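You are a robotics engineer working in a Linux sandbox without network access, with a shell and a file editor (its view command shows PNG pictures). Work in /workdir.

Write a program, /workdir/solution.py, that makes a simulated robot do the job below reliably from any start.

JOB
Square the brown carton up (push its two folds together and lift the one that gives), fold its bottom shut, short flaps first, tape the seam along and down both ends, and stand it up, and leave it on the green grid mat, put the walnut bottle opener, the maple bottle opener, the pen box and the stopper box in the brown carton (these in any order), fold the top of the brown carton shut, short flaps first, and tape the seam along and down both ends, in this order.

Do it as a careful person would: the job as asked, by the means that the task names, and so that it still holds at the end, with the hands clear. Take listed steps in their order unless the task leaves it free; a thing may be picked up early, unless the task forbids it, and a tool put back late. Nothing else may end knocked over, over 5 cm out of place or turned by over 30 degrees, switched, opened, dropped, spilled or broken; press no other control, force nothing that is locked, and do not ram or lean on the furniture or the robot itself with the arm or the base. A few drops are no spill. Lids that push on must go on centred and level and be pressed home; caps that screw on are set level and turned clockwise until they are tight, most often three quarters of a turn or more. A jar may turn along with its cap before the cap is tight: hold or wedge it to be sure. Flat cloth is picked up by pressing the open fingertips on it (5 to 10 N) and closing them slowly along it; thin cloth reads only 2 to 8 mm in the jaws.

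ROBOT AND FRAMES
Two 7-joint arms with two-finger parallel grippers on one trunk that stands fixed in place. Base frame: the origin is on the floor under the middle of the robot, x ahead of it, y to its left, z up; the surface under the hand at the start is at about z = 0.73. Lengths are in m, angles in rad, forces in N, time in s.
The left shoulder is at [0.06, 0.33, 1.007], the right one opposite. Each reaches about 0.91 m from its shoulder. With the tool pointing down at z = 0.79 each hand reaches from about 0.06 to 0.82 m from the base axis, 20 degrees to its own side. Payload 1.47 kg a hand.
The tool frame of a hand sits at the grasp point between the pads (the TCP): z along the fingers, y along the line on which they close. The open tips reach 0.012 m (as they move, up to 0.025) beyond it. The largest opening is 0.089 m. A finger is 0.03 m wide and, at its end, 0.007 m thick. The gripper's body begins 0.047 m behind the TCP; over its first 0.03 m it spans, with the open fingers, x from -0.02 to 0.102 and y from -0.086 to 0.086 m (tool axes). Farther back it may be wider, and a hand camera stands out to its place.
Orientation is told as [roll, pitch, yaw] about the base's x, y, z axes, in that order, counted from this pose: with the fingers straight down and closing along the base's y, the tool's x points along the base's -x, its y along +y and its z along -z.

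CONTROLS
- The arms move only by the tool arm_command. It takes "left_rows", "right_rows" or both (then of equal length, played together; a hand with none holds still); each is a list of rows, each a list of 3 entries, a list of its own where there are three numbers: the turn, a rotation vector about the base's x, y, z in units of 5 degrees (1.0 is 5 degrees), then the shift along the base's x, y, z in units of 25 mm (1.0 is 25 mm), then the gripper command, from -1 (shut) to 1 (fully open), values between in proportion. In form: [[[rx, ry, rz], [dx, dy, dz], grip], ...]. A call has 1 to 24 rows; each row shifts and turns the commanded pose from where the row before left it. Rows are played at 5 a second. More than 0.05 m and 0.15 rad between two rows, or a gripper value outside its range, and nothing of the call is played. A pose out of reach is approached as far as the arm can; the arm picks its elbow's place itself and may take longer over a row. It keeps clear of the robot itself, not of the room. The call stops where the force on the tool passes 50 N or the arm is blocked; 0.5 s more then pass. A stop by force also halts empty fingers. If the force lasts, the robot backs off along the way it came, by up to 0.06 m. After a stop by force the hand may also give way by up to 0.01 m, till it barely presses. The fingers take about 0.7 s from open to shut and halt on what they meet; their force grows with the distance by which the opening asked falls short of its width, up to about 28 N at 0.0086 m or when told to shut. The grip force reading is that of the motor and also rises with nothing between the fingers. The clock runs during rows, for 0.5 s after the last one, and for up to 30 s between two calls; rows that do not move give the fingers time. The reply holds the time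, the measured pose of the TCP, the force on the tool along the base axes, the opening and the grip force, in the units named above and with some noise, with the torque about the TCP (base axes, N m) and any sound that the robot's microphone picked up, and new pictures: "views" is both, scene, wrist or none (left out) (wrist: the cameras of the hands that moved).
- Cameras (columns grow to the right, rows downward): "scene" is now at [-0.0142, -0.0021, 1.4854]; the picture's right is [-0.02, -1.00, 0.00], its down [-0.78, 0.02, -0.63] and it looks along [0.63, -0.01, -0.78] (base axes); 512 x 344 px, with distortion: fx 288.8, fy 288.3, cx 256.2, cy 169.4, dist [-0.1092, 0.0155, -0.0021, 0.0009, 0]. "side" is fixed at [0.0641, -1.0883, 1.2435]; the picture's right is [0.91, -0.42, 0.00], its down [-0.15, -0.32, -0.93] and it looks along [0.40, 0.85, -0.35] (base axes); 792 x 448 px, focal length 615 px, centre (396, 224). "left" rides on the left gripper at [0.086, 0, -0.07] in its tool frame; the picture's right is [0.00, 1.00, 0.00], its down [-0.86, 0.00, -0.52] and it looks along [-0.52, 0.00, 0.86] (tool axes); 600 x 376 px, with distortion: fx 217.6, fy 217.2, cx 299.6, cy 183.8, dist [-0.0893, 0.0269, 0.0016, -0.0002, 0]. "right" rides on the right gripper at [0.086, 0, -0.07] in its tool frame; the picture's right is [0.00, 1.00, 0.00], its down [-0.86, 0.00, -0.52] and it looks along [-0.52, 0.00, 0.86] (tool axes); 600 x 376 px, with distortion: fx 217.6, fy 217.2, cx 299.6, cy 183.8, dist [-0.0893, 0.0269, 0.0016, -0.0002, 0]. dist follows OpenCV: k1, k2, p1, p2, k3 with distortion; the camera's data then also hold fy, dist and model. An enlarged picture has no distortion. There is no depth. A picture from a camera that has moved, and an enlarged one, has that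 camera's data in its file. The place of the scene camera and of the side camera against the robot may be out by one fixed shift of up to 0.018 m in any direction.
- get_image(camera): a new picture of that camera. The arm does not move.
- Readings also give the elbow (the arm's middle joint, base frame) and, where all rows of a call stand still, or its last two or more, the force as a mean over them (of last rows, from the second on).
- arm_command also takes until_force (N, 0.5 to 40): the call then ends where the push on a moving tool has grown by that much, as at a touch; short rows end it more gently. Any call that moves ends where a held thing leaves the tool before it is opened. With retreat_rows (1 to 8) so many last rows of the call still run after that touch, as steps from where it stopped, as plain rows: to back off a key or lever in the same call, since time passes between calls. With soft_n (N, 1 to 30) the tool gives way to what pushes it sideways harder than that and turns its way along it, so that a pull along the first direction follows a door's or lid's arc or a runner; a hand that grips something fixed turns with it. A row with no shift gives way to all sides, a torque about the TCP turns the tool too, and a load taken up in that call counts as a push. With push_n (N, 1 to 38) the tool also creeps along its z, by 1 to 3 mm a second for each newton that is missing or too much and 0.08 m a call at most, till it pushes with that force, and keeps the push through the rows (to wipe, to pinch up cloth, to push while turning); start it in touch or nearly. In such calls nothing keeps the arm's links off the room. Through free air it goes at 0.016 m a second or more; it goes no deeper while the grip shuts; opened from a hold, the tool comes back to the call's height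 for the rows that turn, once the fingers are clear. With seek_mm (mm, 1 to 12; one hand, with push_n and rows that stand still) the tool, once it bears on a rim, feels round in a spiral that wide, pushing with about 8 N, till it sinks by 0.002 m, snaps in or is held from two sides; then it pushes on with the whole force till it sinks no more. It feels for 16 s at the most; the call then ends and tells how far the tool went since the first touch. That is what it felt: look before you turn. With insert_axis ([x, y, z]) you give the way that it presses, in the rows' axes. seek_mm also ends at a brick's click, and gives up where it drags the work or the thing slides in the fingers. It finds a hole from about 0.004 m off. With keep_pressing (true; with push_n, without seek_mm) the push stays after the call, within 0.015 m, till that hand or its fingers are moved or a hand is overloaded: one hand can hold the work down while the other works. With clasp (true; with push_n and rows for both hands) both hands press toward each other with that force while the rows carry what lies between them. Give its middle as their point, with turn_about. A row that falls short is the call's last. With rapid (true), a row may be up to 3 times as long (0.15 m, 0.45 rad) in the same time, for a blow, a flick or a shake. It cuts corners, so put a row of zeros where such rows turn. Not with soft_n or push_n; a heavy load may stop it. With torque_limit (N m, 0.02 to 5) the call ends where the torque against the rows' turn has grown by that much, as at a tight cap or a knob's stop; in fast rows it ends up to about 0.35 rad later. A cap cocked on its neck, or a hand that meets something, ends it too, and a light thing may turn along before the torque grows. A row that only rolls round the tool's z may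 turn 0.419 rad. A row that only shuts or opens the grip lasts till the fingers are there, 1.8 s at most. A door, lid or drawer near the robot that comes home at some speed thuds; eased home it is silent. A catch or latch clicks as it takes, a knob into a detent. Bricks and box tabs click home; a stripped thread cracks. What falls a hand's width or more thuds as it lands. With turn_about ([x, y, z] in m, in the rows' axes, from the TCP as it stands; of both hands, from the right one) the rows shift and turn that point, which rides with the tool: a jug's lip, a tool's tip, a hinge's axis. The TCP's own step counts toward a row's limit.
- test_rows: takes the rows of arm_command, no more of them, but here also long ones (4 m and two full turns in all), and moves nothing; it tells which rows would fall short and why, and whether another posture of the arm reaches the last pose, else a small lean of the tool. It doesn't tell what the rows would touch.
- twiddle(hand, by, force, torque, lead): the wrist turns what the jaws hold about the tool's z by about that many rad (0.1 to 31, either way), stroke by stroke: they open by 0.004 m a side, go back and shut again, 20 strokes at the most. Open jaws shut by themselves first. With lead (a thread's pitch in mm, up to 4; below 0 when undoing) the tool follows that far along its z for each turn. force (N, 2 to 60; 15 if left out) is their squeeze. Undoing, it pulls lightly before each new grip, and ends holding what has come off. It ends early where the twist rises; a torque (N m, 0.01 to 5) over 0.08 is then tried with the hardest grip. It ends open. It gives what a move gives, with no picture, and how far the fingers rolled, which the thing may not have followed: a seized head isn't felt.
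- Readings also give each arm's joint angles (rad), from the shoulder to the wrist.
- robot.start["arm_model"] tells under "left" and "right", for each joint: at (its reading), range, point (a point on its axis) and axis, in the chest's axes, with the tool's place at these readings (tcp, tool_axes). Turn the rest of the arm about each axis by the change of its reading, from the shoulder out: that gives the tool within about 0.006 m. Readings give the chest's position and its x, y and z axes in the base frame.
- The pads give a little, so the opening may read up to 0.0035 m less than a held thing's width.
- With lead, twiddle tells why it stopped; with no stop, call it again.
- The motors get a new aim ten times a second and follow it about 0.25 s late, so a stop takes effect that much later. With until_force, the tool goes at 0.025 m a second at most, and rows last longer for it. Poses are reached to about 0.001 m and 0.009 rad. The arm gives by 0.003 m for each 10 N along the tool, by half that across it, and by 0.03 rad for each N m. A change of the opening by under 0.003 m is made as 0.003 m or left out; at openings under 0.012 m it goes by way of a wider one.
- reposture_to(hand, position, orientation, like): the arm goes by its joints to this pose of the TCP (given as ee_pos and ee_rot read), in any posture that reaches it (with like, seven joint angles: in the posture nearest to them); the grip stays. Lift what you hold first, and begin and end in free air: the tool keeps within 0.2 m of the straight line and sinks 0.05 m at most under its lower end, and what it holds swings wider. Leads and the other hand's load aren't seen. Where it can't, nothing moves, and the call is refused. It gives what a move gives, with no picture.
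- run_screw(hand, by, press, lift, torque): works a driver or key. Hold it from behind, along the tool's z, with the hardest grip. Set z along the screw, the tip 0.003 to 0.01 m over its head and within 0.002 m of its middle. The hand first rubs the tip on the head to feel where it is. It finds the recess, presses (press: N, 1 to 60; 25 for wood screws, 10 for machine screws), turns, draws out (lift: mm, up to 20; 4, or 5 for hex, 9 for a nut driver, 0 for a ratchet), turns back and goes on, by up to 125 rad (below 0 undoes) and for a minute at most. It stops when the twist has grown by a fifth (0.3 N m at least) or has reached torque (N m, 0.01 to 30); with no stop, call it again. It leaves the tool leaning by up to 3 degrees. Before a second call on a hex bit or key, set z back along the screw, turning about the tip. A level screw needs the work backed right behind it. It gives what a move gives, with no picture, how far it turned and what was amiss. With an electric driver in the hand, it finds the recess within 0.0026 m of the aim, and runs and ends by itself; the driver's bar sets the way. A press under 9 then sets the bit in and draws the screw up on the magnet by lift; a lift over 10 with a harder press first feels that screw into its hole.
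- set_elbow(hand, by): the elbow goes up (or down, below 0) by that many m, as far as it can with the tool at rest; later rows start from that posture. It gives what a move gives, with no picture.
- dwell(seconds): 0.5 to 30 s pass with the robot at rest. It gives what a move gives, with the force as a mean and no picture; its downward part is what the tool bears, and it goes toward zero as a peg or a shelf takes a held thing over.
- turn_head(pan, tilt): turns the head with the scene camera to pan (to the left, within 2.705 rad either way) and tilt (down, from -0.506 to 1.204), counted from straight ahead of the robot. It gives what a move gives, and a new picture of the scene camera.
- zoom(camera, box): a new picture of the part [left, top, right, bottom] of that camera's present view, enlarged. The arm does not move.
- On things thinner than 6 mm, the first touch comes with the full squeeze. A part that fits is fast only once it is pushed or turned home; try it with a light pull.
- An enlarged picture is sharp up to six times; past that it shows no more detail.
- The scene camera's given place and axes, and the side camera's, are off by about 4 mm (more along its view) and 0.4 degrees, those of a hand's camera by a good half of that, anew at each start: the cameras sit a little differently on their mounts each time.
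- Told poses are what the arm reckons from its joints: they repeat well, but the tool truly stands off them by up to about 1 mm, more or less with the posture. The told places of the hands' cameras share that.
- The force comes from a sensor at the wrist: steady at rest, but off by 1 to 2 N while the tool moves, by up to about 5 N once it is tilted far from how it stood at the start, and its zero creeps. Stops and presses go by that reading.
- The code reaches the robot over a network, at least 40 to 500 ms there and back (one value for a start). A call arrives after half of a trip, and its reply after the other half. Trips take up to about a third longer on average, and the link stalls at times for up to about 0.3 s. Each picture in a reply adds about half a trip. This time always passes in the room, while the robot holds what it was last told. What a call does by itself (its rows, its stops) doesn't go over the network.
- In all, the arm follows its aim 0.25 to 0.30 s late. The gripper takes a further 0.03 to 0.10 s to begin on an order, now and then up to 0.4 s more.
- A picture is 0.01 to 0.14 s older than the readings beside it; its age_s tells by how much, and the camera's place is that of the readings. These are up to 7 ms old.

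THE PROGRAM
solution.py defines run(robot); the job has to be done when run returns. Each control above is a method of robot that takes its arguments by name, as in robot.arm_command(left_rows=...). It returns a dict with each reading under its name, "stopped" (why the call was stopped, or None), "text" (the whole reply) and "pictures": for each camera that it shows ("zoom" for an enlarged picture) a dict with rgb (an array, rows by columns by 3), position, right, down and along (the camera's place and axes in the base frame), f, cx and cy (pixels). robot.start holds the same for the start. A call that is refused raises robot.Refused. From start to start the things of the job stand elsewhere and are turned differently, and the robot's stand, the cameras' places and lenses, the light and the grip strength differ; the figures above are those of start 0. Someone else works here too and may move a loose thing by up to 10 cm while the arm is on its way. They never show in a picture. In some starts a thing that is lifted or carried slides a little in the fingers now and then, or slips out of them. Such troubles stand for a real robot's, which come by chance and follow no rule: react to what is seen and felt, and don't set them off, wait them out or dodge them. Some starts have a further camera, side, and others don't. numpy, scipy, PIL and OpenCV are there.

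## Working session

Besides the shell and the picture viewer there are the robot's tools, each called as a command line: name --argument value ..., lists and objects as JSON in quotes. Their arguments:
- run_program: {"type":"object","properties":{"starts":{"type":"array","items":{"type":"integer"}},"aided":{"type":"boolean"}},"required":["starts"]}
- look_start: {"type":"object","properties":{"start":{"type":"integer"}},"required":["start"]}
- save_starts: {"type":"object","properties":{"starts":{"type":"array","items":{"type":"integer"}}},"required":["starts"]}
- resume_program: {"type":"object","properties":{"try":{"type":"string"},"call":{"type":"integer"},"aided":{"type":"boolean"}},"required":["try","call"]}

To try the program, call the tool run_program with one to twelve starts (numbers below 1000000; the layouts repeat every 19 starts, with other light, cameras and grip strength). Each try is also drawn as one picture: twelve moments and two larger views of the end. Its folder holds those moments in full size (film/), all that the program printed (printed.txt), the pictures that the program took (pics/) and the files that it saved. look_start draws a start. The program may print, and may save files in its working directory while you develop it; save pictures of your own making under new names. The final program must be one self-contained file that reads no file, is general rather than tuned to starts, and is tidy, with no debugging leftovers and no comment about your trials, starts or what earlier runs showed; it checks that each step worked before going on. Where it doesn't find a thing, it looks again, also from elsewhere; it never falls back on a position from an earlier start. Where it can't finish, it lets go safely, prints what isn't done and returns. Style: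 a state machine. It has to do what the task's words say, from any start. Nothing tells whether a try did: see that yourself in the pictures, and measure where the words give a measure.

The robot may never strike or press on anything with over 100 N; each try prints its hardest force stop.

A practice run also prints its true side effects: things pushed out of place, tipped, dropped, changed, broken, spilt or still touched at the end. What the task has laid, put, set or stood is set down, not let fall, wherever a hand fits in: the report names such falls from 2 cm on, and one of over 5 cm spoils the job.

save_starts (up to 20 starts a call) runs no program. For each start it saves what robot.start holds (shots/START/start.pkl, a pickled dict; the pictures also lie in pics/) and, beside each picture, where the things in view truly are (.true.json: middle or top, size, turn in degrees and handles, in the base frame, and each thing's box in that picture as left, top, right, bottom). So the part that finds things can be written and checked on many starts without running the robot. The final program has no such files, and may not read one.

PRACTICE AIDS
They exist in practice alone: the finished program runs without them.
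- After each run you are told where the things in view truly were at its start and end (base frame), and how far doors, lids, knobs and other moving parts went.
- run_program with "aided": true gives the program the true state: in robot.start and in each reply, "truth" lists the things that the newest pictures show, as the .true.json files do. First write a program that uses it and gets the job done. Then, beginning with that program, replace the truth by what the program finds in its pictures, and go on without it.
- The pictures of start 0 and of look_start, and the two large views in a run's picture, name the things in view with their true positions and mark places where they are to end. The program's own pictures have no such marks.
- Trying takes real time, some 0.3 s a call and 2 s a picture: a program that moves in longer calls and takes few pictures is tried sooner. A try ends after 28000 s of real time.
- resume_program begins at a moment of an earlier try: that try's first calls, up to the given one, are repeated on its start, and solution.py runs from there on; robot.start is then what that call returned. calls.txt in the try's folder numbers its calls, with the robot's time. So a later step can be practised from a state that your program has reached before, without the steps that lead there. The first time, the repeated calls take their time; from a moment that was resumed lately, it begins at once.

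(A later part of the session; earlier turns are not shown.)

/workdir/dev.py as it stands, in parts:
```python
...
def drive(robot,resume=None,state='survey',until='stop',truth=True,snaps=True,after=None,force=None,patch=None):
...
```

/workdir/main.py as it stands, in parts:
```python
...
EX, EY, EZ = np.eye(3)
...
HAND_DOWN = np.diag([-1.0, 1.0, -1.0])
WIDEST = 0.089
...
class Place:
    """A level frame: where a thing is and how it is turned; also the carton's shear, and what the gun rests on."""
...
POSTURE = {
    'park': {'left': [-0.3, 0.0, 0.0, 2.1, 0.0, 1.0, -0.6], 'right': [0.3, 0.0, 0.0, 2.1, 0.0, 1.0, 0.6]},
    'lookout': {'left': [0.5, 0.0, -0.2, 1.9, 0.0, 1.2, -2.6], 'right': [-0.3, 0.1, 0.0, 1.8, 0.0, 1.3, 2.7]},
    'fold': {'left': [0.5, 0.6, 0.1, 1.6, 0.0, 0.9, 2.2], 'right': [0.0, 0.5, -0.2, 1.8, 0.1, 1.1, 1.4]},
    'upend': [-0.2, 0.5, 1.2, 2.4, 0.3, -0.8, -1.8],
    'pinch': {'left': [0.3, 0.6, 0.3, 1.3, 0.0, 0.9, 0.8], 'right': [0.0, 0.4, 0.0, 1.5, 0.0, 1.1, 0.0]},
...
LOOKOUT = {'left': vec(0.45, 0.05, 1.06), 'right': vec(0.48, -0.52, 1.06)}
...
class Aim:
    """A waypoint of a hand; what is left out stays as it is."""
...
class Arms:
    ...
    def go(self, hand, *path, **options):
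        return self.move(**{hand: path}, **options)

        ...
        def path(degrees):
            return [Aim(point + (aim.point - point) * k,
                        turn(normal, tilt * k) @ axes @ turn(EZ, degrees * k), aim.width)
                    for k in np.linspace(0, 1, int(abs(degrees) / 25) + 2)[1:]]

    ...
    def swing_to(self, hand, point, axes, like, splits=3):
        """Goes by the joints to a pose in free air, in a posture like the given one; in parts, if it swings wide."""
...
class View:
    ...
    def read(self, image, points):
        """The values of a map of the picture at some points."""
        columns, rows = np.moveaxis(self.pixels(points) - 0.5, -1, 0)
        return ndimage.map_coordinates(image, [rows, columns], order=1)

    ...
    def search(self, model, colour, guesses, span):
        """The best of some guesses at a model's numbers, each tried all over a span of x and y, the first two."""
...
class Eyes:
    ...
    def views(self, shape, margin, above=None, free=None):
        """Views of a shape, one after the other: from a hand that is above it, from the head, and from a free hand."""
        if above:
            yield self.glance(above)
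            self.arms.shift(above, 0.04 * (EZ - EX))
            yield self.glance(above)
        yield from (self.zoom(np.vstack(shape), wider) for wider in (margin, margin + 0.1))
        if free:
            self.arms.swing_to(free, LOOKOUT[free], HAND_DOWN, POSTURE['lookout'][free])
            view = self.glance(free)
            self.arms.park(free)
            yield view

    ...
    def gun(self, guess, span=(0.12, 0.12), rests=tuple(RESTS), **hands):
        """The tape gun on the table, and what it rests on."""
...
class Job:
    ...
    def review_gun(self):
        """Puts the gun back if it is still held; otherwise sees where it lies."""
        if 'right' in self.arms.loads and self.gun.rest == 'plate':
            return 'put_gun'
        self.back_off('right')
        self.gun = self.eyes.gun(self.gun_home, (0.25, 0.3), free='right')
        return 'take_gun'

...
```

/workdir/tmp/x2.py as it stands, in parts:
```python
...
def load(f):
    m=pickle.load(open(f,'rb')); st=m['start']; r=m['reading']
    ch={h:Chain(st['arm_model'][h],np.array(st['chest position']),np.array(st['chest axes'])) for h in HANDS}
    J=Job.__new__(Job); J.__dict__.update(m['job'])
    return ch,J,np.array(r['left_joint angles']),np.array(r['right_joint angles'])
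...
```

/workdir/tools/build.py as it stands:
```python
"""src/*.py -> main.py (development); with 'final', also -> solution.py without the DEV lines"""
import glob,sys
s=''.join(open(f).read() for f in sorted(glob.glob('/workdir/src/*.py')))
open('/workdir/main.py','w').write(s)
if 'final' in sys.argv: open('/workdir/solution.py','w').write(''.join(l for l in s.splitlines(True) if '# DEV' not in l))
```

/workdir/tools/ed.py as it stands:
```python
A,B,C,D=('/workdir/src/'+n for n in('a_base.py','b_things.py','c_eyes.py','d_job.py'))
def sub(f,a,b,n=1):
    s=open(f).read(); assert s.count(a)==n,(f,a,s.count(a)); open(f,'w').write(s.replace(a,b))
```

```bash
cd /workdir && awk '/^25[0-9] |^26[0-9] |^27[0-9] /{p=1} /^280 /{p=0} p' runs/097_start244/log.txt | cut -c1-260 | head -50; echo ------; awk '/^179 /{p=1} /^197 /{p=0} p' runs/097_start241/log.txt | cut -c1-260 | head -30
```

```text
250 pick:1748 t627 L[0.432 0.094 0.761] F[-0.4 0.5 0.4] w42 
251 pick:1752 t629 L[0.364 0.14 0.962] F[-0.1 0.7 0.4] w41  [wal in [15, 0, 33]]
== stow
252 to_hub:1802 t632 L[0.524 0.184 1.02] F[0.1 0.6 -0.7] w41 q[-0.0 -0.1 0.2 2.1 0.6 1.0 -1.5] e[0.08 0.32 1.3] 
   see standing carton scene 1 q98 n242 [90, 0, -1, -1, 0] err [1.4 0.5] -0.2 sh90
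254 reaching_in:1820 t636 L[0.557 -0.165 0.984] F[0.3 1.0 -1.1] w41 bb90? fb90 lb89? lw89 rb89 map[-11, -43, 18]/11/0 sto[32, 51, 26]/7/0 wal[1, -48, 233]/0/3 c[0.627, -0.13, 0.78] y-77.0 t90
255 reaching_in:1822 t644 L[0.545 -0.168 0.823] F[-0.1 1.3 -0.7] w41 bb90 fb90 lb89 lw89? rb89 map[-11, -43, 18]/11/0 sto[32, 51, 26]/7/0 wal[-11, -52, 75]/8/35 c[0.627, -0.131, 0.78] y-77.0 t90 [wal in [23, 0, 31]]
256 set_down:1773 t645 L[0.545 -0.168 0.823] F[0.0 1.0 -0.8] w41 
257 set_down:1774 t646 L[0.545 -0.168 0.82] F[0.3 0.8 0.2] w41 bb90 fb90 lb89 lw89? rb89 map[-11, -43, 18]/11/4 sto[32, 51, 26]/7/0 wal[-11, -52, 72]/8/35 c[0.627, -0.131, 0.78] y-77.0 t90 stopped in row 3 (left hand): the force on the tool changed by as much 
258 set_down:1773 t648 L[0.545 -0.168 0.82] F[0.3 0.4 -0.4] w41 
259 set_down:1774 t649 L[0.545 -0.168 0.82] F[0.8 0.6 -0.7] w41 bb90 fb90 lb89 lw89? rb89 map[-11, -44, 18]/11/4 sto[31, 51, 26]/7/0 wal[-12, -51, 72]/8/34 c[0.628, -0.131, 0.78] y-77.0 t90 stopped in row 3 (left hand): the force on the tool changed by as much
260 reaching_in:1827 t653 L[0.558 -0.165 0.986] F[0.1 0.7 -0.9] w41 bb90? fb90 lb89? lw89 rb89 map[-10, -44, 18]/11/0 sto[32, 51, 26]/7/0 wal[2, -52, 240]/1/38 c[0.627, -0.132, 0.78] y-77.0 t90
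!! stow: the walnut bottle opener met something on its way down
== review_goods
262 review_goods:1036 t655 L[0.558 -0.165 1.02] F[-0.5 0.7 -1.2] w41 bb90? fb90 lb89? lw89 rb89 map[-10, -44, 18]/11/0 sto[32, 51, 26]/7/0 wal[2, -51, 274]/1/38 c[0.627, -0.132, 0.78] y-77.0 t90
== fetch
263 fetch:1788 t657 L[0.49 0.378 0.961] F[0.0 0.5 -0.9] w41 q[-0.3 -0.0 0.0 2.1 0.5 1.2 -2.0] e[0.1 0.34 1.3] bb90? fb90? lb89? lw89? rb89? map[-10, -44, 18]/11/0 sto[32, 51, 26]/7/0 c[0.627, -0.132, 0.78] y-77.0 t90
264 fetch:1789 t660 L[0.534 0.336 0.8] F[0.5 0.4 -1.2] w41 
265 set_down:1773 t661 L[0.534 0.336 0.8] F[0.1 0.5 -1.0] w41 
266 set_down:1774 t663 L[0.534 0.337 0.785] F[0.1 0.3 -0.3] w0  [wal in [25, -7, 60]] stopped in row 6 (left hand): the held thing left the tool; the commanded pose is now the 
!! fetch: the walnut bottle opener slipped out of the left hand
== review_goods
== review_carton
268 back_off:970 t665 L[0.534 0.336 0.785] F[0.3 0.4 0.2] w20 R[0.36 -0.56 1.12] F[-0.2 0.3 -0.7] w80  [wal at [545, 290, 741] y-175 t0]
269 back_off:974 t669 L[0.532 0.354 1.039] F[0.2 0.3 -0.5] w20 
270 back_off:976 t672 L[0.36 0.52 1.12] F[0.0 0.4 0.4] w20 q[-0.4 -0.4 -0.1 2.0 -0.0 1.6 -0.5] e[-0.0 0.31 1.3] 
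271 back_off:976 t673 R[0.36 -0.56 1.12] F[0.0 0.3 -0.7] w80 q[0.0 -0.4 -0.5 1.9 -0.2 1.6 -0.5] e[-0.01 -0.36 1.3] 
   see standing carton scene 1 q96/74/73/53 n234 [90, 0, -1, -1, -2] err [1.9 0.3] -0.1 sh90
== seek_good
273 to_hub:1802 t677 L[0.524 0.181 1.02] F[-0.2 0.6 0.0] w20 q[-0.0 -0.1 0.1 2.1 0.6 1.0 -1.5] e[0.08 0.32 1.3] 
   see standing carton scene 1 q96 n230 [90, 0, -1, -1, -2] err [1.8 0.3] -0.1 sh90
275 look_in:1808 t680 L[0.547 -0.119 0.985] F[-0.4 0.8 -0.2] w89 
277 look_in:1810 t683 L[0.524 0.182 1.021] F[-0.2 0.8 -0.3] w89 
   patch 0
278 seek_good:1834 t686 L[0.361 0.52 1.12] F[0.1 0.1 0.3] w89 q[-0.4 -0.4 -0.1 2.0 -0.0 1.6 -0.5] e[-0.0 0.31 1.3] 
   see walnut bottle opener scene 1 q97/59 n72 [0] err [1.3 1.2] -0.0 sh90
== pick
------
179 pick:1752 t408 L[0.396 0.28 0.96] F[0.2 0.2 -1.4] w46  [map in [6, -1, 29]]
== stow
180 to_hub:1802 t410 L[0.32 0.266 0.997] F[-0.2 0.0 -1.1] w46 q[-1.6 0.6 2.2 2.2 -0.4 1.8 0.8] e[0.1 0.46 1.27] 
181 to_hub:1802 t411 L[0.267 0.174 0.995] F[0.2 -0.2 -1.8] w46 q[-1.1 0.0 1.7 2.0 0.0 1.9 0.0] e[0.11 0.31 1.3] 
182 reposture_to REFUSED it found no way there; nothing moved
183 to_hub:1802 t413 L[0.308 0.149 1.027] F[-0.4 -0.1 -1.0] w46 q[-0.8 -0.1 1.3 1.9 0.2 1.9 -0.4] e[0.09 0.29 1.3] 
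184 to_hub:1802 t414 L[0.365 0.131 1.025] F[-0.2 0.1 -1.3] w46 q[-0.5 -0.2 0.9 2.0 0.3 1.7 -0.7] e[0.06 0.29 1.3] 
185 to_hub:1802 t416 L[0.521 0.179 1.02] F[-0.1 0.3 -0.7] w46 q[-0.1 -0.1 0.2 2.1 0.6 1.0 -1.5] e[0.07 0.32 1.3] 
   see standing carton scene 1 q96 n247 [90, 0, -2, 0, 1] err [ 1.1 -1.7] -0.0 sh90
187 reaching_in:1820 t419 L[0.555 -0.17 0.985] F[-0.1 0.4 -0.7] w46 bb90? fb90 lb89? lw89 rb89 map[1, -35, 231]/-1/2 c[0.624, -0.13, 0.78] y-75.0 t90 [map in [0, -2, 28]]
188 reaching_in:1822 t427 L[0.542 -0.173 0.801] F[0.1 0.1 -0.8] w46 bb90 fb90 lb89 lw89? rb89 map[-12, -33, 46]/6/13 c[0.621, -0.13, 0.78] y-75.0 t90
189 set_down:1773 t428 L[0.542 -0.173 0.801] F[0.1 0.1 -0.8] w46 
190 set_down:1774 t430 L[0.542 -0.173 0.781] F[-0.1 0.0 -1.1] w45 bb90 fb90 lb89 lw89? rb89 map[-12, -34, 27]/6/12 c[0.621, -0.13, 0.78] y-75.0 t90 stopped in row 9 (left hand): the force on the tool changed by as much as was asked; the c
191 set_down:1773 t431 L[0.543 -0.174 0.782] F[-0.1 0.1 -1.2] w45 bb90 fb90 lb89 lw89? rb89 map[-12, -34, 28]/6/12 c[0.621, -0.13, 0.78] y-75.0 t90
192 set_down:1774 t433 L[0.543 -0.173 0.776] F[-0.2 0.4 0.1] w45 bb90 fb90 lb89 lw89? rb89 map[-11, -33, 22]/6/11 c[0.621, -0.13, 0.78] y-75.0 t90 stopped in row 5 (left hand): the force on the tool changed by as much as was asked; the c
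193 set_down:1779 t434 L[0.543 -0.173 0.776] F[0.2 -0.1 -0.2] w54 bb90 fb90 lb89 lw89? rb89 map[-11, -32, 18]/4/3 c[0.619, -0.131, 0.78] y-75.0 t90 [map at [542, -185, 748] y19 t3]
194 stow:1860 t435 L[0.542 -0.167 0.785] F[-0.2 0.3 -0.2] w54 bb90 fb90 lb89 lw89? rb89 map[-12, -32, 18]/4/3 c[0.62, -0.13, 0.78] y-75.0 t90
195 reaching_in:1827 t439 L[0.555 -0.169 0.985] F[0.1 0.0 -0.1] w54 bb90? fb90 lb89? lw89 rb89 map[-12, -34, 18]/4/3 c[0.622, -0.13, 0.78] y-76.0 t90
196 stow:1861 t441 L[0.52 0.18 1.02] F[0.4 0.2 -0.1] w54 
== seek_good
```

```bash
cd /workdir && awk '/^97 /{p=1} /^168 /{p=0} p' runs/097_start242/log.txt | cut -c1-230 | head -100; grep -h "patch" runs/097_*/log.txt | awk '{print $2}' | sort -n | tr '\n' ' '
```

```text
97 lift_gun:1513 t234 l16N R[0.624 -0.61 0.955] F[-0.2 -1.1 -2.3] w22 q[-0.3 0.4 -0.2 2.3 0.0 -0.7 1.3] e[0.21 -0.38 1.26] 
   hold [-61.6 -18.   -0.3   1.    0.2] true [-60.7  16.8   4. ] -0.2
== first_end
99 first_end:1521 t235 l6N R[0.627 -0.594 0.967] F[-0.5 -0.9 1.0] w0 rol -282.6 18.7 -66 bb86 fb87 lb89 lw89 rb89 c[0.48, -0.17, 0.854] y-75.0 t90 stopped in row 2 (right hand): the held thing left the tool; the commanded pose is 
!! first_end: the tape gun slipped out of the right hand
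== leave_seam
101 leave_seam:1591 t238 l7N R[0.676 -0.641 0.979] F[-1.0 -0.2 1.0] w0 bb86 fb86 lb89 lw89 rb89? c[0.48, -0.171, 0.854] y-75.0 t90 [tape at [891, -529, 759] y164 t0]
102 leave_seam:1596 t240 l6N R[0.624 -0.609 0.955] F[-0.5 -1.0 1.3] w0 bb86 fb87 lb89 lw89 rb89? c[0.48, -0.171, 0.854] y-75.0 t90
== review_gun
103 back_off:970 t241 l7N R[0.624 -0.61 0.955] F[-0.7 -1.1 1.1] w20 
104 back_off:974 t243 l7N R[0.593 -0.592 1.04] F[-0.5 -1.6 0.8] w20 bb86 fb87 lb89 lw90 rb89? c[0.48, -0.171, 0.854] y-75.0 t90
105 back_off:976 t246 l7N R[0.359 -0.56 1.12] F[-0.3 0.0 -0.3] w20 q[0.0 -0.4 -0.5 1.9 -0.2 1.6 -0.5] e[-0.01 -0.36 1.29] bb85 fb87 lb89 lw90 rb89? c[0.479, -0.171, 0.854] y-75.0 t90
108 seek:116 t254 l7N R[0.481 -0.52 1.06] F[-0.3 -0.1 -0.7] w20 q[-0.3 -0.1 -0.2 1.8 -0.0 1.4 2.7] e[0.09 -0.35 1.3] 
110 seek:116 t259 l7N R[0.361 -0.56 1.12] F[-0.3 -0.4 -0.4] w20 q[0.0 -0.4 -0.5 1.9 -0.2 1.6 -0.5] e[-0.01 -0.36 1.3] 
   see tape gun right 3 q39/38/19/29/36/36/34/19/21/16/23/11/34/28/25 none
!! review_gun: the tape gun was not found
== review_gun
112 back_off:970 t266 l7N R[0.36 -0.56 1.12] F[-0.4 -0.5 -0.4] w40 
113 back_off:976 t266 l7N R[0.36 -0.56 1.12] F[-0.3 -0.2 -0.3] w40 q[0.0 -0.4 -0.5 1.9 -0.2 1.6 -0.5] e[-0.01 -0.36 1.3] 
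116 seek:116 t274 l7N R[0.48 -0.52 1.059] F[-0.5 0.0 -0.6] w40 q[-0.3 -0.1 -0.2 1.8 -0.0 1.4 2.7] e[0.09 -0.35 1.3] bb85 fb86 lb89 lw90 rb89 c[0.479, -0.171, 0.854] y-75.0 t90
118 seek:116 t278 l7N R[0.36 -0.56 1.12] F[-0.3 -0.3 -0.6] w40 q[0.0 -0.4 -0.5 1.9 -0.2 1.6 -0.5] e[-0.01 -0.36 1.3] bb85 fb87 lb89 lw90 rb89 c[0.479, -0.171, 0.854] y-75.0 t90
   see tape gun right 3 q39/40/23/23/34/33/33/12/20/19/59/49/39/47/36 n16 [0] err [-70.4  20.8] -28.2 sh90
== take_gun
119 take_gun:1438 t286 l7N R[0.6 -0.459 1.05] F[-0.5 -0.2 -0.8] w40 
120 take_gun:1439 t288 l7N R[0.746 -0.46 0.919] F[0.0 -0.7 -0.7] w40 q[-0.7 1.1 1.3 1.1 -1.2 1.5 -2.1] e[0.3 -0.47 1.12] 
121 find_gun_below:1425 t290 l7N R[0.742 -0.487 0.914] F[-0.3 -0.6 -0.2] w89 
123 seek:116 t293 l7N R[0.702 -0.487 0.955] F[-0.6 -0.4 -0.3] w89 
   see tape gun right 2 q54/36/42/50/36/57/41/23/43/33 n19 [0] err [-65.5  26.5] -39.1 sh90
125 take_gun:1448 t298 l7N R[0.764 -0.445 0.819] F[0.0 -0.9 0.1] w50 
126 take_gun:1449 t300 l7N R[0.776 -0.462 0.762] F[-0.4 -0.6 -0.2] w50 
127 take_gun:1451 t302 l7N R[0.776 -0.462 0.762] F[-0.2 -1.6 0.2] w22  [tape at [894, -520, 759] y170 t0]
128 take_gun:1455 t304 l7N R[0.773 -0.457 0.78] F[-0.4 -2.0 -3.0] w14  [tape in [-69, 95, 42]]
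129 take_gun:1456 t306 l7N R[0.745 -0.417 0.912] F[-0.4 -1.5 -3.9] w14  [tape in [-8, 96, 85]]
== put_gun
130 put_gun:1605 t309 l7N R[0.589 -0.438 0.941] F[-0.4 -0.2 -4.3] w14 q[-0.7 0.3 0.7 1.8 -0.4 1.2 -0.0] e[0.19 -0.4 1.27] 
131 put_gun:1605 t311 l7N R[0.474 -0.572 0.931] F[0.4 -0.1 -4.3] w14 q[-0.8 -0.0 0.1 2.2 0.4 0.8 1.7] e[0.1 -0.36 1.3]  [tape in [2, 96, 86]]
132 put_gun:1606 t313 l7N R[0.519 -0.546 0.789] F[-2.2 -2.4 -0.5] w14 bb85 fb87 lb89 lw89 rb89? c[0.481, -0.171, 0.854] y-75.0 t90 [tape in [-55, 97, 51]]
133 put_gun:1607 t316 l7N R[0.528 -0.544 0.774] F[-1.4 -2.9 11.3] w14 bb86 fb86 lb89 lw88 rb89? c[0.484, -0.171, 0.854] y-73.0 t90 [tape in [-58, 97, 38]]
134 put_gun:1609 t317 l7N R[0.531 -0.543 0.767] F[-1.6 -2.1 11.3] w14 bb86 fb86 lb89 lw88 rb89? c[0.485, -0.171, 0.854] y-73.0 t90 [tape in [-58, 97, 31]]
135 put_gun:1610 t319 l7N R[0.53 -0.544 0.766] F[-0.1 -3.0 -1.9] w50 bb86 fb86 lb89 lw88 rb89? c[0.484, -0.169, 0.854] y-73.0 t90 [tape at [535, -424, 759] y-87 t0]
136 put_gun:1611 t320 l7N R[0.507 -0.552 0.827] F[0.0 0.1 -0.8] w50 
137 find_gun_below:1425 t322 l7N R[0.517 -0.546 0.913] F[0.3 0.0 -0.8] w89 
   see tape gun right 1 q81/40/29/40/30 n89 [0] err [-2.4 -0.7] 0.6 sh90
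== take_gun
139 take_gun:1438 t326 l7N R[0.466 -0.43 1.048] F[0.3 0.0 -1.1] w89 
140 take_gun:1439 t330 l7N R[0.515 -0.42 0.912] F[-0.4 0.6 -1.1] w89 !J6=-1.44 q[0.0 0.8 -0.7 1.4 -2.4 -1.4 0.7] e[0.29 -0.36 1.19] 
141 find_gun_below:1425 t331 l8N R[0.518 -0.452 0.886] F[-0.1 0.4 -0.9] w89 !J6=-1.44 
   see tape gun right 1 q85/38/38/35/52 n99 [0] err [-0.9 -0.8] 0.7 sh90
143 take_gun:1448 t335 l6N R[0.515 -0.385 0.818] F[-0.9 0.7 -0.8] w50 
144 take_gun:1449 t338 l7N R[0.514 -0.365 0.762] F[-0.5 0.6 -1.0] w50 
145 take_gun:1451 t340 l7N R[0.514 -0.365 0.762] F[-1.2 0.3 -0.4] w22 
146 take_gun:1455 t341 l7N R[0.514 -0.373 0.781] F[-0.7 -0.1 -4.3] w22  [tape in [-61, 18, -12]]
147 take_gun:1456 t343 l7N R[0.517 -0.42 0.913] F[-0.4 0.8 -5.5] w22 !J6=-1.46  [tape in [-66, 17, 0]]
== put_gun
148 reposture_to REFUSED it found no way there; nothing moved
149 put_gun:1605 t345 l7N R[0.738 -0.434 0.997] F[0.0 0.2 -4.1] w22 q[-0.0 0.6 -0.6 1.4 -1.8 -0.8 1.1] e[0.27 -0.36 1.21] 
150 reposture_to REFUSED it found no way there; nothing moved
151 put_gun:1605 t346 l7N R[0.802 -0.486 1.071] F[-0.3 -0.8 -3.4] w22 q[-0.1 0.6 -0.5 1.4 -1.5 -0.4 1.3] e[0.26 -0.37 1.22] 
152 put_gun:1605 t348 l7N R[0.817 -0.554 1.065] F[-0.6 -1.6 -3.1] w22 q[-0.1 0.6 -0.4 1.4 -1.3 -0.0 1.5] e[0.26 -0.37 1.22] bb86 fb87 lb89 lw88 rb89? c[0.484, -0.169, 0.854] y-73.0 t90
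153 put_gun:1605 t352 l7N R[0.58 -0.509 0.93] F[-1.0 -0.6 -3.8] w22 q[-0.2 0.5 0.0 1.4 -0.2 1.5 2.4] e[0.25 -0.37 1.24] 
154 put_gun:1606 t354 l7N R[0.538 -0.536 0.792] F[-1.1 -0.4 -0.6] w22 bb86 fb87 lb89 lw88 rb89? c[0.483, -0.169, 0.854] y-73.0 t90 [tape in [-63, 17, -6]]
155 put_gun:1607 t356 l7N R[0.53 -0.54 0.769] F[-1.5 -0.7 -1.9] w22  [tape in [-60, 17, -14]]
156 put_gun:1609 t358 l7N R[0.529 -0.541 0.763] F[0.8 0.5 1.5] w22 
157 put_gun:1610 t361 l7N R[0.527 -0.542 0.763] F[-1.3 -0.5 -0.4] w50  [tape at [572, -497, 759] y30 t0]
158 put_gun:1611 t362 l7N R[0.55 -0.53 0.829] F[-1.0 -0.2 -0.2] w50 
159 find_gun_below:1425 t364 l7N R[0.605 -0.498 0.888] F[-1.3 -0.4 -0.1] w89 bb86 fb86 lb89 lw88 rb89? c[0.483, -0.169, 0.854] y-73.0 t90
   see tape gun right 1 q87/51/35/36/47 n103 [0] err [-0.6  0.4] 0.2 sh90
== take_gun
161 take_gun:1438 t368 l7N R[0.479 -0.542 1.051] F[-1.1 -0.2 -0.1] w89 
162 take_gun:1439 t370 l7N R[0.528 -0.542 0.923] F[-0.5 0.0 -0.1] w89 q[-0.3 0.2 -0.1 1.9 0.0 1.0 2.2] e[0.16 -0.37 1.28] 
163 find_gun_below:1425 t371 l7N R[0.562 -0.522 0.909] F[-0.5 -0.1 -0.2] w89 
   see tape gun right 1 q83/46/40/40/36 n90 [0] err [-1.4  0.8] 0.4 sh90
165 take_gun:1448 t375 l7N R[0.527 -0.542 0.822] F[-0.5 -0.1 0.1] w50 
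166 take_gun:1449 t378 l7N R[0.527 -0.542 0.762] F[-0.6 -0.4 -0.2] w50 
167 take_gun:1451 t380 l7N R[0.526 -0.542 0.762] F[0.3 -0.4 -0.1] w22 
   hold [-61.4 -16.9   0.2   1.2   0.2] true [-61.6  16.4   2.7] 0.1
== lift_gun
169 lift_gun:1507 t384 l7N R[0.541 -0.567 0.798] F[-1.6 0.3 -5.3] w22  [tape in [-62, 17, 2]]
170 lift_gun:1511 t389 l7N R[0.603 -0.555 0.95] F[-0.4 0.7 -4.7] w22 
171 lift_gun:1511 t391 l7N R[0.623 -0.55 0.974] F[0.0 0.0 -4.2] w22 
172 lift_gun:1513 t394 l7N R[0.625 -0.61 0.955] F[-0.5 -1.4 -2.7] w22 q[-0.3 0.4 -0.2 2.3 0.1 -0.7 1.3] e[0.21 -0.38 1.26] bb86 fb87 lb89 lw88 rb89? c[0.483, -0.169, 0.854] y-73.0 t90
   hold [-61.7 -18.1  -0.6   1.6   0.1] true [-60.7  16.8   3.6] 0.2
== first_end
174 first_end:1521 t397 l6N R[0.627 -0.452 1.006] F[-1.3 0.4 -3.8] w22 rol -154.4 -30.2 -40 true -152.5 -31.7 x-0.9 
   hold [-61.7 -17.2  -1.1   1.2   0.3] true [-60.8  17.1   2.9] 0.7
176 press_flaps:1374 t398 L[0.534 -0.076 0.933] F[-0.3 0.6 8.0] w38 r4N rol -154.9 -29.9 -40 true -154.6 -33.2 x0.9 bb88 fb89 lb89 lw88 rb89? c[0.483, -0.169, 0.854] y-73.0 t90
177 press_flaps:1374 t400 L[0.534 -0.076 0.932] F[-1.0 2.1 12.7] w39 r4N rol -154.9 -29.9 -40 true -154.2 -32.9 x-1.4 bb89 fb90 lb89 lw88 rb89? c[0.484, -0.169, 0.854] y-73.0 t90
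178 press_flaps:1374 t401 L[0.535 -0.076 0.931] F[-2.2 2.7 14.4] w40 r4N rol -154.9 -29.8 -40 true -154.2 -32.9 x-1.4 bb90 fb90 lb90 lw88 rb89? c[0.484, -0.169, 0.854] y-73.0 t90
179 first_end:1524 t402 l15N R[0.621 -0.431 0.993] F[-1.4 0.1 -3.5] w22 !J6=-1.41 rol -132.9 -42.8 -40 true -132.8 -46.2 x0.4 
180 first_end:1526 t404 l15N R[0.621 -0.427 0.994] F[-1.0 -0.1 -3.5] w22 !J6=-1.41 rol -128.5 -42.2 -40 true -127.0 -44.0 x1.1 
181 first_end:1526 t405 l15N R[0.619 -0.423 0.993] F[-1.4 -0.2 -3.2] w22 !J6=-1.41 rol -124.6 -42.6 -40 true -124.1 -44.5 x0.5 
182 first_end:1526 t406 l15N R[0.618 -0.421 0.994] F[-0.2 -3.6 -3.1] w22 !J6=-1.42 rol -124.4 -44.2 -39 true -123.0 -46.3 x-0.3 
183 first_end:1526 t407 l15N R[0.618 -0.421 0.994] F[-0.2 -4.0 -3.2] w22 !J6=-1.41 rol -124.1 -44.5 -39 true -123.0 -46.3 x-0.2 
184 first_end:1530 t409 l15N R[0.616 -0.413 1.013] F[-0.2 -3.1 -3.4] w22 rol -123.7 -33.5 -36 true -124.3 -37.6 x0.9 bb90 fb90 lb90 lw88 rb89? c[0.485, -0.169, 0.854] y-73.0 t90
185 first_end:1531 t410 l15N R[0.616 -0.412 1.013] F[0.1 -4.9 -2.7] w22 rol -123.3 -34.3 -36 true -124.1 -37.7 x0.8 
186 first_end:1530 t413 l15N R[0.613 -0.402 1.034] F[-0.1 -4.4 -3.8] w22 rol -123.0 -22.8 -32 true -124.4 -27.3 x-0.4  heard: rip
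187 first_end:1530 t415 l15N R[0.61 -0.388 1.058] F[-0.3 -3.8 -4.1] w22 rol -122.8 -10.0 -27 true -123.5 -13.7 x0.2 
188 first_end:1531 t416 l15N R[0.609 -0.388 1.058] F[0.1 -4.5 -2.9] w22 rol -122.6 -10.1 -27 true -123.8 -13.9 x1.5  heard: rip
189 first_end:1532 t422 l14N R[0.587 -0.301 1.119] F[-1.5 0.0 -3.5] w22 rol -109.3 15.6 -3 true -111.9 12.5 x-2.4 
190 first_end:1532 t425 l15N R[0.571 -0.242 1.126] F[-1.3 -0.1 -3.3] w22 rol -93.5 18.3 10 true -94.0 15.6 x-2.0 
0 898 898 908 937 1101 1127 1157 1166 1173 1173 1180 1182 1184 1189 1199 1214 1214 1227 1259 1289 1314 1314 1318 1364 1377 1380 1399 1443 1447 1490 1501 1520 1560 1568 1626 1643 1696 1778 1805 1890 1911 1998 2003 2021 2066 2093 2104 2185 
```

```bash
cd /workdir && cat > tmp/f2.py <<'E'
import re,glob,pickle,sys,numpy as np
sys.path.insert(0,'/workdir'); import main
for f in sorted(glob.glob('/workdir/runs/0[6-9]*/log.txt')):
    d=f[:-8]; ms=sorted(glob.glob(d+'/m*_review_gun.pkl'))
    if not ms: continue
    L=open(f).read().split('\n'); o=[]; want=False
    try: J=pickle.load(open(ms[0],'rb'))['job']; h=J['gun_home'].point; mat=J['mat'].point
    except Exception as e: continue
    for l in L:
        if 'gun slipped' in l: want=l.split(':')[0][3:]; 
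        m=re.search(r'\[tape at \[(-?\d+), (-?\d+), (-?\d+)\] y(\S+) t(\S+)\]',l)
        if m and want: p=np.array(m.groups()[:3],float)/1000; o.append(f"{want} d{np.round((p-h)[:2],2)} abs{np.round(p,2)}"); want=False
    if o: print(d.split('/')[-1],np.round(mat[:2],2),' | '.join(o))
E
python3 tmp/f2.py | cut -c1-260
```

```text
061_start62 [ 0.54 -0.21] leave_seam d[0.18 0.01] abs[ 0.74 -0.51  0.76]
069_start100 [ 0.54 -0.21] put_gun d[0.03 0.02] abs[ 0.59 -0.5   0.76]
069_start103 [ 0.59 -0.16] lift_gun d[-0.02  0.06] abs[ 0.64 -0.36  0.76] | lift_gun d[ 0.05 -0.02] abs[ 0.71 -0.44  0.76]
069_start104 [ 0.54 -0.26] lift_gun d[0.01 0.05] abs[ 0.57 -0.51  0.76] | put_gun d[ 0.07 -0.27] abs[ 0.63 -0.83  0.76] | put_gun d[ 0.   -0.08] abs[ 0.56 -0.64  0.76]
069_start107 [ 0.54 -0.26] first_end d[0.17 0.17] abs[ 0.73 -0.4   0.76]
069_start113 [ 0.64 -0.16] lift_gun d[0.06 0.02] abs[ 0.71 -0.48  0.76] | put_gun d[-0.03  0.04] abs[ 0.63 -0.47  0.76] | leave_seam d[0.04 0.18] abs[ 0.7  -0.33  0.76]
075_start114 [ 0.59 -0.16] put_gun d[-0.07  0.05] abs[ 0.65 -0.44  0.76]
075_start129 [ 0.59 -0.21] first_end d[-0.09 -0.01] abs[ 0.53 -0.54  0.76] | flip_gun d[ 0.1  -0.04] abs[ 0.72 -0.56  0.76]
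075_start140 [ 0.64 -0.11] leave_seam d[-0.   -0.14] abs[ 0.65 -0.58  0.78]
079_start158 [ 0.54 -0.21] leave_seam d[ 0.09 -0.1 ] abs[ 0.63 -0.58  0.78]
079_start162 [ 0.49 -0.06] leave_seam d[ 0.16 -0.2 ] abs[ 0.67 -0.57  0.76]
088_start172 [ 0.54 -0.21] lift_gun d[ 0.16 -0.11] abs[ 0.78 -0.68  0.76]
091_start177 [ 0.54 -0.21] first_end d[0.16 0.07] abs[ 0.7  -0.42  0.76]
091_start179 [ 0.59 -0.16] lift_gun d[-0.04 -0.04] abs[ 0.62 -0.46  0.76]
091_start180 [ 0.54 -0.26] put_gun d[0.   0.02] abs[ 0.56 -0.54  0.76]
091_start182 [ 0.54 -0.06] lift_gun d[-0.01  0.02] abs[ 0.56 -0.35  0.76] | first_end d[ 0.1 -0.1] abs[ 0.66 -0.47  0.78] | first_end d[ 0.08 -0.1 ] abs[ 0.65 -0.48  0.78] | lift_gun d[0.01 0.04] abs[ 0.57 -0.33  0.76]
091_start183 [ 0.54 -0.26] put_gun d[ 0.07 -0.04] abs[ 0.63 -0.61  0.76]
092_start188 [ 0.54 -0.21] put_gun d[ 0.03 -0.06] abs[ 0.59 -0.58  0.76]
092_start189 [ 0.64 -0.16] leave_seam d[-0.08  0.07] abs[ 0.57 -0.44  0.76]
092_start194 [ 0.54 -0.06] lift_gun d[-0.01  0.07] abs[ 0.55 -0.31  0.76] | leave_seam d[ 0.08 -0.14] abs[ 0.64 -0.52  0.76]
094_start206 [ 0.54 -0.16] put_gun d[-0.01  0.05] abs[ 0.55 -0.46  0.76]
095_start215 [ 0.54 -0.21] lift_gun d[0.02 0.13] abs[ 0.56 -0.35  0.76]
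095_start221 [ 0.54 -0.26] put_gun d[ 0.13 -0.12] abs[ 0.7  -0.69  0.76] | leave_seam d[ 0.03 -0.06] abs[ 0.59 -0.63  0.78]
096_start229 [ 0.54 -0.21] leave_seam d[-0.11 -0.07] abs[ 0.5  -0.63  0.76] | put_gun d[-0.01  0.01] abs[ 0.61 -0.55  0.76]
096_start230 [ 0.64 -0.26] first_end d[0.01 0.01] abs[ 0.67 -0.56  0.78]
096_start235 [ 0.64 -0.11] put_gun d[ 0.06 -0.01] abs[ 0.71 -0.45  0.76]
097_start239 [ 0.54 -0.06] lift_gun d[-0. -0.] abs[ 0.56 -0.37  0.76] | leave_seam d[ 0.07 -0.09] abs[ 0.63 -0.46  0.78]
097_start242 [ 0.54 -0.21] first_end d[ 0.32 -0.03] abs[ 0.89 -0.53  0.76] | put_gun d[0.01 0.01] abs[ 0.59 -0.49  0.76]
097_start243 [ 0.59 -0.21] put_gun d[0.01 0.05] abs[ 0.62 -0.48  0.76] | lift_gun d[ 0.2  -0.22] abs[ 0.82 -0.74  0.76]
```

```bash
cd /workdir && cat tools/vv.py | head -40; ls runs/097_start242 | grep -E "^v1[01]|^v12|^s1"; python3 - <<'E'
import sys; sys.path.insert(0,'/workdir/tools')
from vv import *
d=pickle.load(open('/workdir/runs/097_start242/v111_tape.pkl','rb'))
ims=[cv2.resize(r['picture']['rgb'][...,::-1],None,fx=400/r['picture']['rgb'].shape[0],fy=400/r['picture']['rgb'].shape[0]) for r in d['views']]
cv2.imwrite('/workdir/tmp/m.png',np.hstack(ims))
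E
```

```text
"""replay saved looks: vv.py [-d] files"""
import sys,glob,time; sys.path.insert(0,'/workdir/tools')
from v0 import *
def mk(rec):
    v=View(rec['camera'],rec['picture'],rec['balls'],rec['white']); v.correct(rec['fault']); return v
def shape_of(name,p,more=(0,0,0,0)):
    if name in GOODS: return good_shape(name,p),name
    if name==GUN: return gun_shape(p),GUN
    return {'flat':lambda:lying_shape(Place(*p.point,p.yaw,2)),'opened':lambda:lying_shape(p),'standing':lambda:standing_shape(p,more)}[name.split()[0]](),'carton'
def flaps_of(T,up):
    k='top' if up else 'bottom'; return [T.get(f'brown carton {w} {k} flap',{}).get('now',0) for w in (('back','left','front','right') if up else ('front','left','back','right'))]
if __name__=='__main__':
    ims=[]
    for f in sys.argv[2:]:
        d=pickle.load(open(f,'rb')); v=mk(d['views'][-1]); p=d['true'] or d['guess']
        ims.append(crop(v,*shape_of(d['name'],p,flaps_of(d['truth'],p.point[2]<0.8)),size=int(sys.argv[1]),pad=20))
    cv2.imwrite('/workdir/tmp/m.png',np.hstack(ims))
s110_review_gun.json
s110_review_gun.png
v110_tape.pkl
v118_tape.pkl
v124_tape.pklTraceback (most recent call last):
  File "<stdin>", line 3, in <module>
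FileNotFoundError: [Errno 2] No such file or directory: '/workdir/runs/097_start242/v111_tape.pkl'
```

```bash
cd /workdir && python3 - <<'E'
import sys; sys.path.insert(0,'/workdir/tools')
from vv import *
d=pickle.load(open('/workdir/runs/097_start242/v110_tape.pkl','rb'))
ims=[cv2.resize(r['picture']['rgb'][...,::-1],None,fx=400/r['picture']['rgb'].shape[0],fy=400/r['picture']['rgb'].shape[0]) for r in d['views']]
cv2.imwrite('/workdir/tmp/m.png',np.hstack(ims))
E
```

```text
(no output)
```

View /workdir/tmp/m.png

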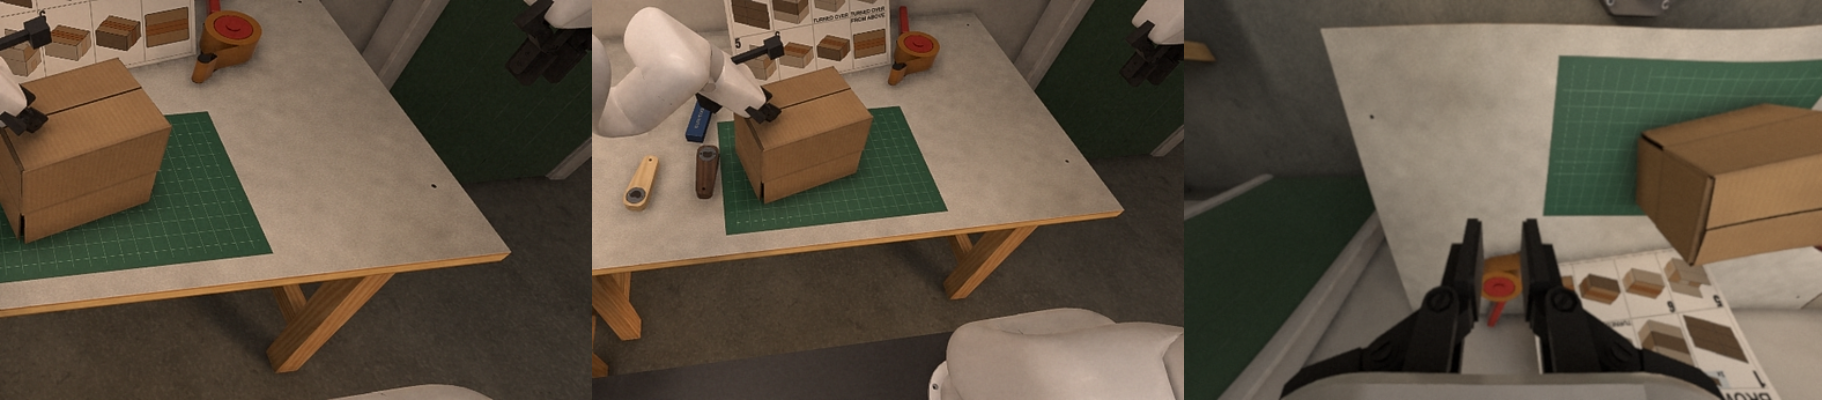

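```bash
cd /workdir && tools/py - <<'E'
import sys; sys.path.insert(0,'/workdir/tools')
from ed import *
sub(D,"self.gun = self.eyes.gun(self.gun_home, (0.25, 0.3), free='right')","self.gun = self.eyes.gun(Place(*(self.gun_home.point + 0.1 * EX), 0), (0.28, 0.3), free='right')")
sub(C,'''            self.arms.swing_to(free, LOOKOUT[free], HAND_DOWN, POSTURE['lookout'][free])
''','''            self.arms.swing_to(free, LOOKOUT[free], HAND_DOWN, POSTURE['lookout'][free])
            self.arms.go(free, Aim(width=WIDEST, rows=4))
''')
E
python3 tools/build.py; cat > solution.py <<'E'
import sys; sys.path.insert(0,'/workdir')
from dev import *
def run(robot): drive(robot,resume='/workdir/runs/097_start242/m102_review_gun.pkl',until='lift_gun',snaps=False)
E
```

```text
(no output)
```

resume_program --try "097_start242" --call 102 --aided true

```text
start 242: the program ran to its end; ended at 326 s after 42 calls; force stops 0; side effects: carton back bottom is still touched; carton front bottom is still touched; tape gun is still touched; picture: runs/098_start242/film.png
truly, at the start (base frame, m): brown carton middle [0.586, -0.155, 0.732], turned -87.0 degrees; green grid mat top [0.538, -0.21, 0.73], turned -90.0 degrees; walnut bottle opener middle [0.539, 0.045, 0.741], turned -98.0 degrees; brown carton inside top [0.544, -0.156, 0.808], turned -87.0 degrees; maple bottle opener middle [0.526, 0.178, 0.741], turned 73.0 degrees; pen box middle [0.702, 0.049, 0.743], turned -106.0 degrees; stopper box middle [0.723, 0.208, 0.749], turned 49.0 degrees; catcher bottom middle [0.588, 0.627, 0.762], turned -90.0 degrees; notched catcher side middle [0.588, 0.675, 0.766], turned -90.0 degrees; notched catcher side middle [0.588, 0.723, 0.766], turned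 -90.0 degrees; panel rack middle [0.588, 0.675, 0.743], turned -90.0 degrees; brown carton back bottom flap middle [0.506, -0.308, 0.741], turned to 0.0 degrees (shut 90.0, open 0.0); brown carton front bottom flap middle [0.5, -0.158, 0.732], turned to 0.0 degrees (shut 90.0, open 0.0); brown carton back wall middle [0.592, -0.304, 0.741], turned to 178.0 degrees (shut 90.0, open 0.0); brown carton left bottom flap middle [0.502, -0.123, 0.738], turned to 0.0 degrees (shut 90.0, open 0.0); brown carton left wall middle [0.584, -0.119, 0.738], turned to 2.0 degrees (shut 90.0, open 0.0)
truly, at the end (base frame, m): brown carton middle [0.479, -0.171, 0.854], turned -75.0 degrees; green grid mat top [0.538, -0.21, 0.73], turned -90.0 degrees; walnut bottle opener middle [0.539, 0.045, 0.741], turned -98.0 degrees; brown carton inside top [0.554, -0.152, 0.896], turned -75.0 degrees; maple bottle opener middle [0.526, 0.178, 0.741], turned 73.0 degrees; pen box middle [0.702, 0.049, 0.743], turned -106.0 degrees; stopper box middle [0.723, 0.208, 0.749], turned 49.0 degrees; brown carton left bottom flap middle [0.535, -0.08, 0.899], turned to 89.2 degrees (shut 90.0, open 0.0); red tape gun middle [0.572, -0.496, 0.759], turned 30.0 degrees; brown carton left wall middle [0.525, -0.044, 0.854], turned to 90.1 degrees (shut 90.0, open 0.0); brown carton back bottom flap middle [0.591, -0.142, 0.908], turned to 81.5 degrees (shut 90.0, open 0.0); brown carton front bottom flap middle [0.516, -0.162, 0.907], turned to 83.3 degrees (shut 90.0, open 0.0); brown carton back wall middle [0.628, -0.132, 0.854], turned to 89.9 degrees (shut 90.0, open 0.0); brown carton right bottom flap middle [0.572, -0.223, 0.899], turned to 89.3 degrees (shut 90.0, open 0.0); brown carton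 left top flap middle [0.525, -0.043, 0.772], turned to -1.2 degrees (shut 90.0, open 0.0); brown carton back top flap middle [0.627, -0.132, 0.768], turned to 1.2 degrees (shut 90.0, open 0.0)
truly, parts that move: brown carton back bottom flap turns from 90 (shut) to 0 (open) degrees: 0 at the start, -14.1 to 90.3 on the way, 81.5 at the end; brown carton front bottom flap turns from 90 (shut) to 0 (open) degrees: 0 at the start, 0 to 90.3 on the way, 83.3 at the end; brown carton back wall turns from 90 (shut) to 0 (open) degrees: 178 at the start, 45.9 to 178 on the way, 89.9 at the end; brown carton left bottom flap turns from 90 (shut) to 0 (open) degrees: 0 at the start, -0.2 to 91.2 on the way, 89.2 at the end; brown carton left wall turns from 90 (shut) to 0 (open) degrees: 2 at the start, 2 to 134.1 on the way, 90.1 at the end; brown carton back top flap turns from 90 (shut) to 0 (open) degrees: 0 at the start, 0 to 2 on the way, 1.2 at the end; brown carton left top flap turns from 90 (shut) to 0 (open) degrees: 0 at the start, -1.4 to 0 on the way, -1.2 at the end; brown carton front top flap turns from 90 (shut) to 0 (open) degrees: 0 at the start, -1.4 to 3.7 on the way, -0.4 at the end
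102:review_gun 106:take_gun 106:draw_gun 114:review_gun 119:take_gun 128:put_gun 136:take_gun real 106
```

```bash
cd /workdir && cp tmp/wrapper.py solution.py && cat solution.py
```

```text
import sys; sys.path.insert(0,'/workdir')
from dev import *
def run(robot): drive(robot,snaps=False)
```

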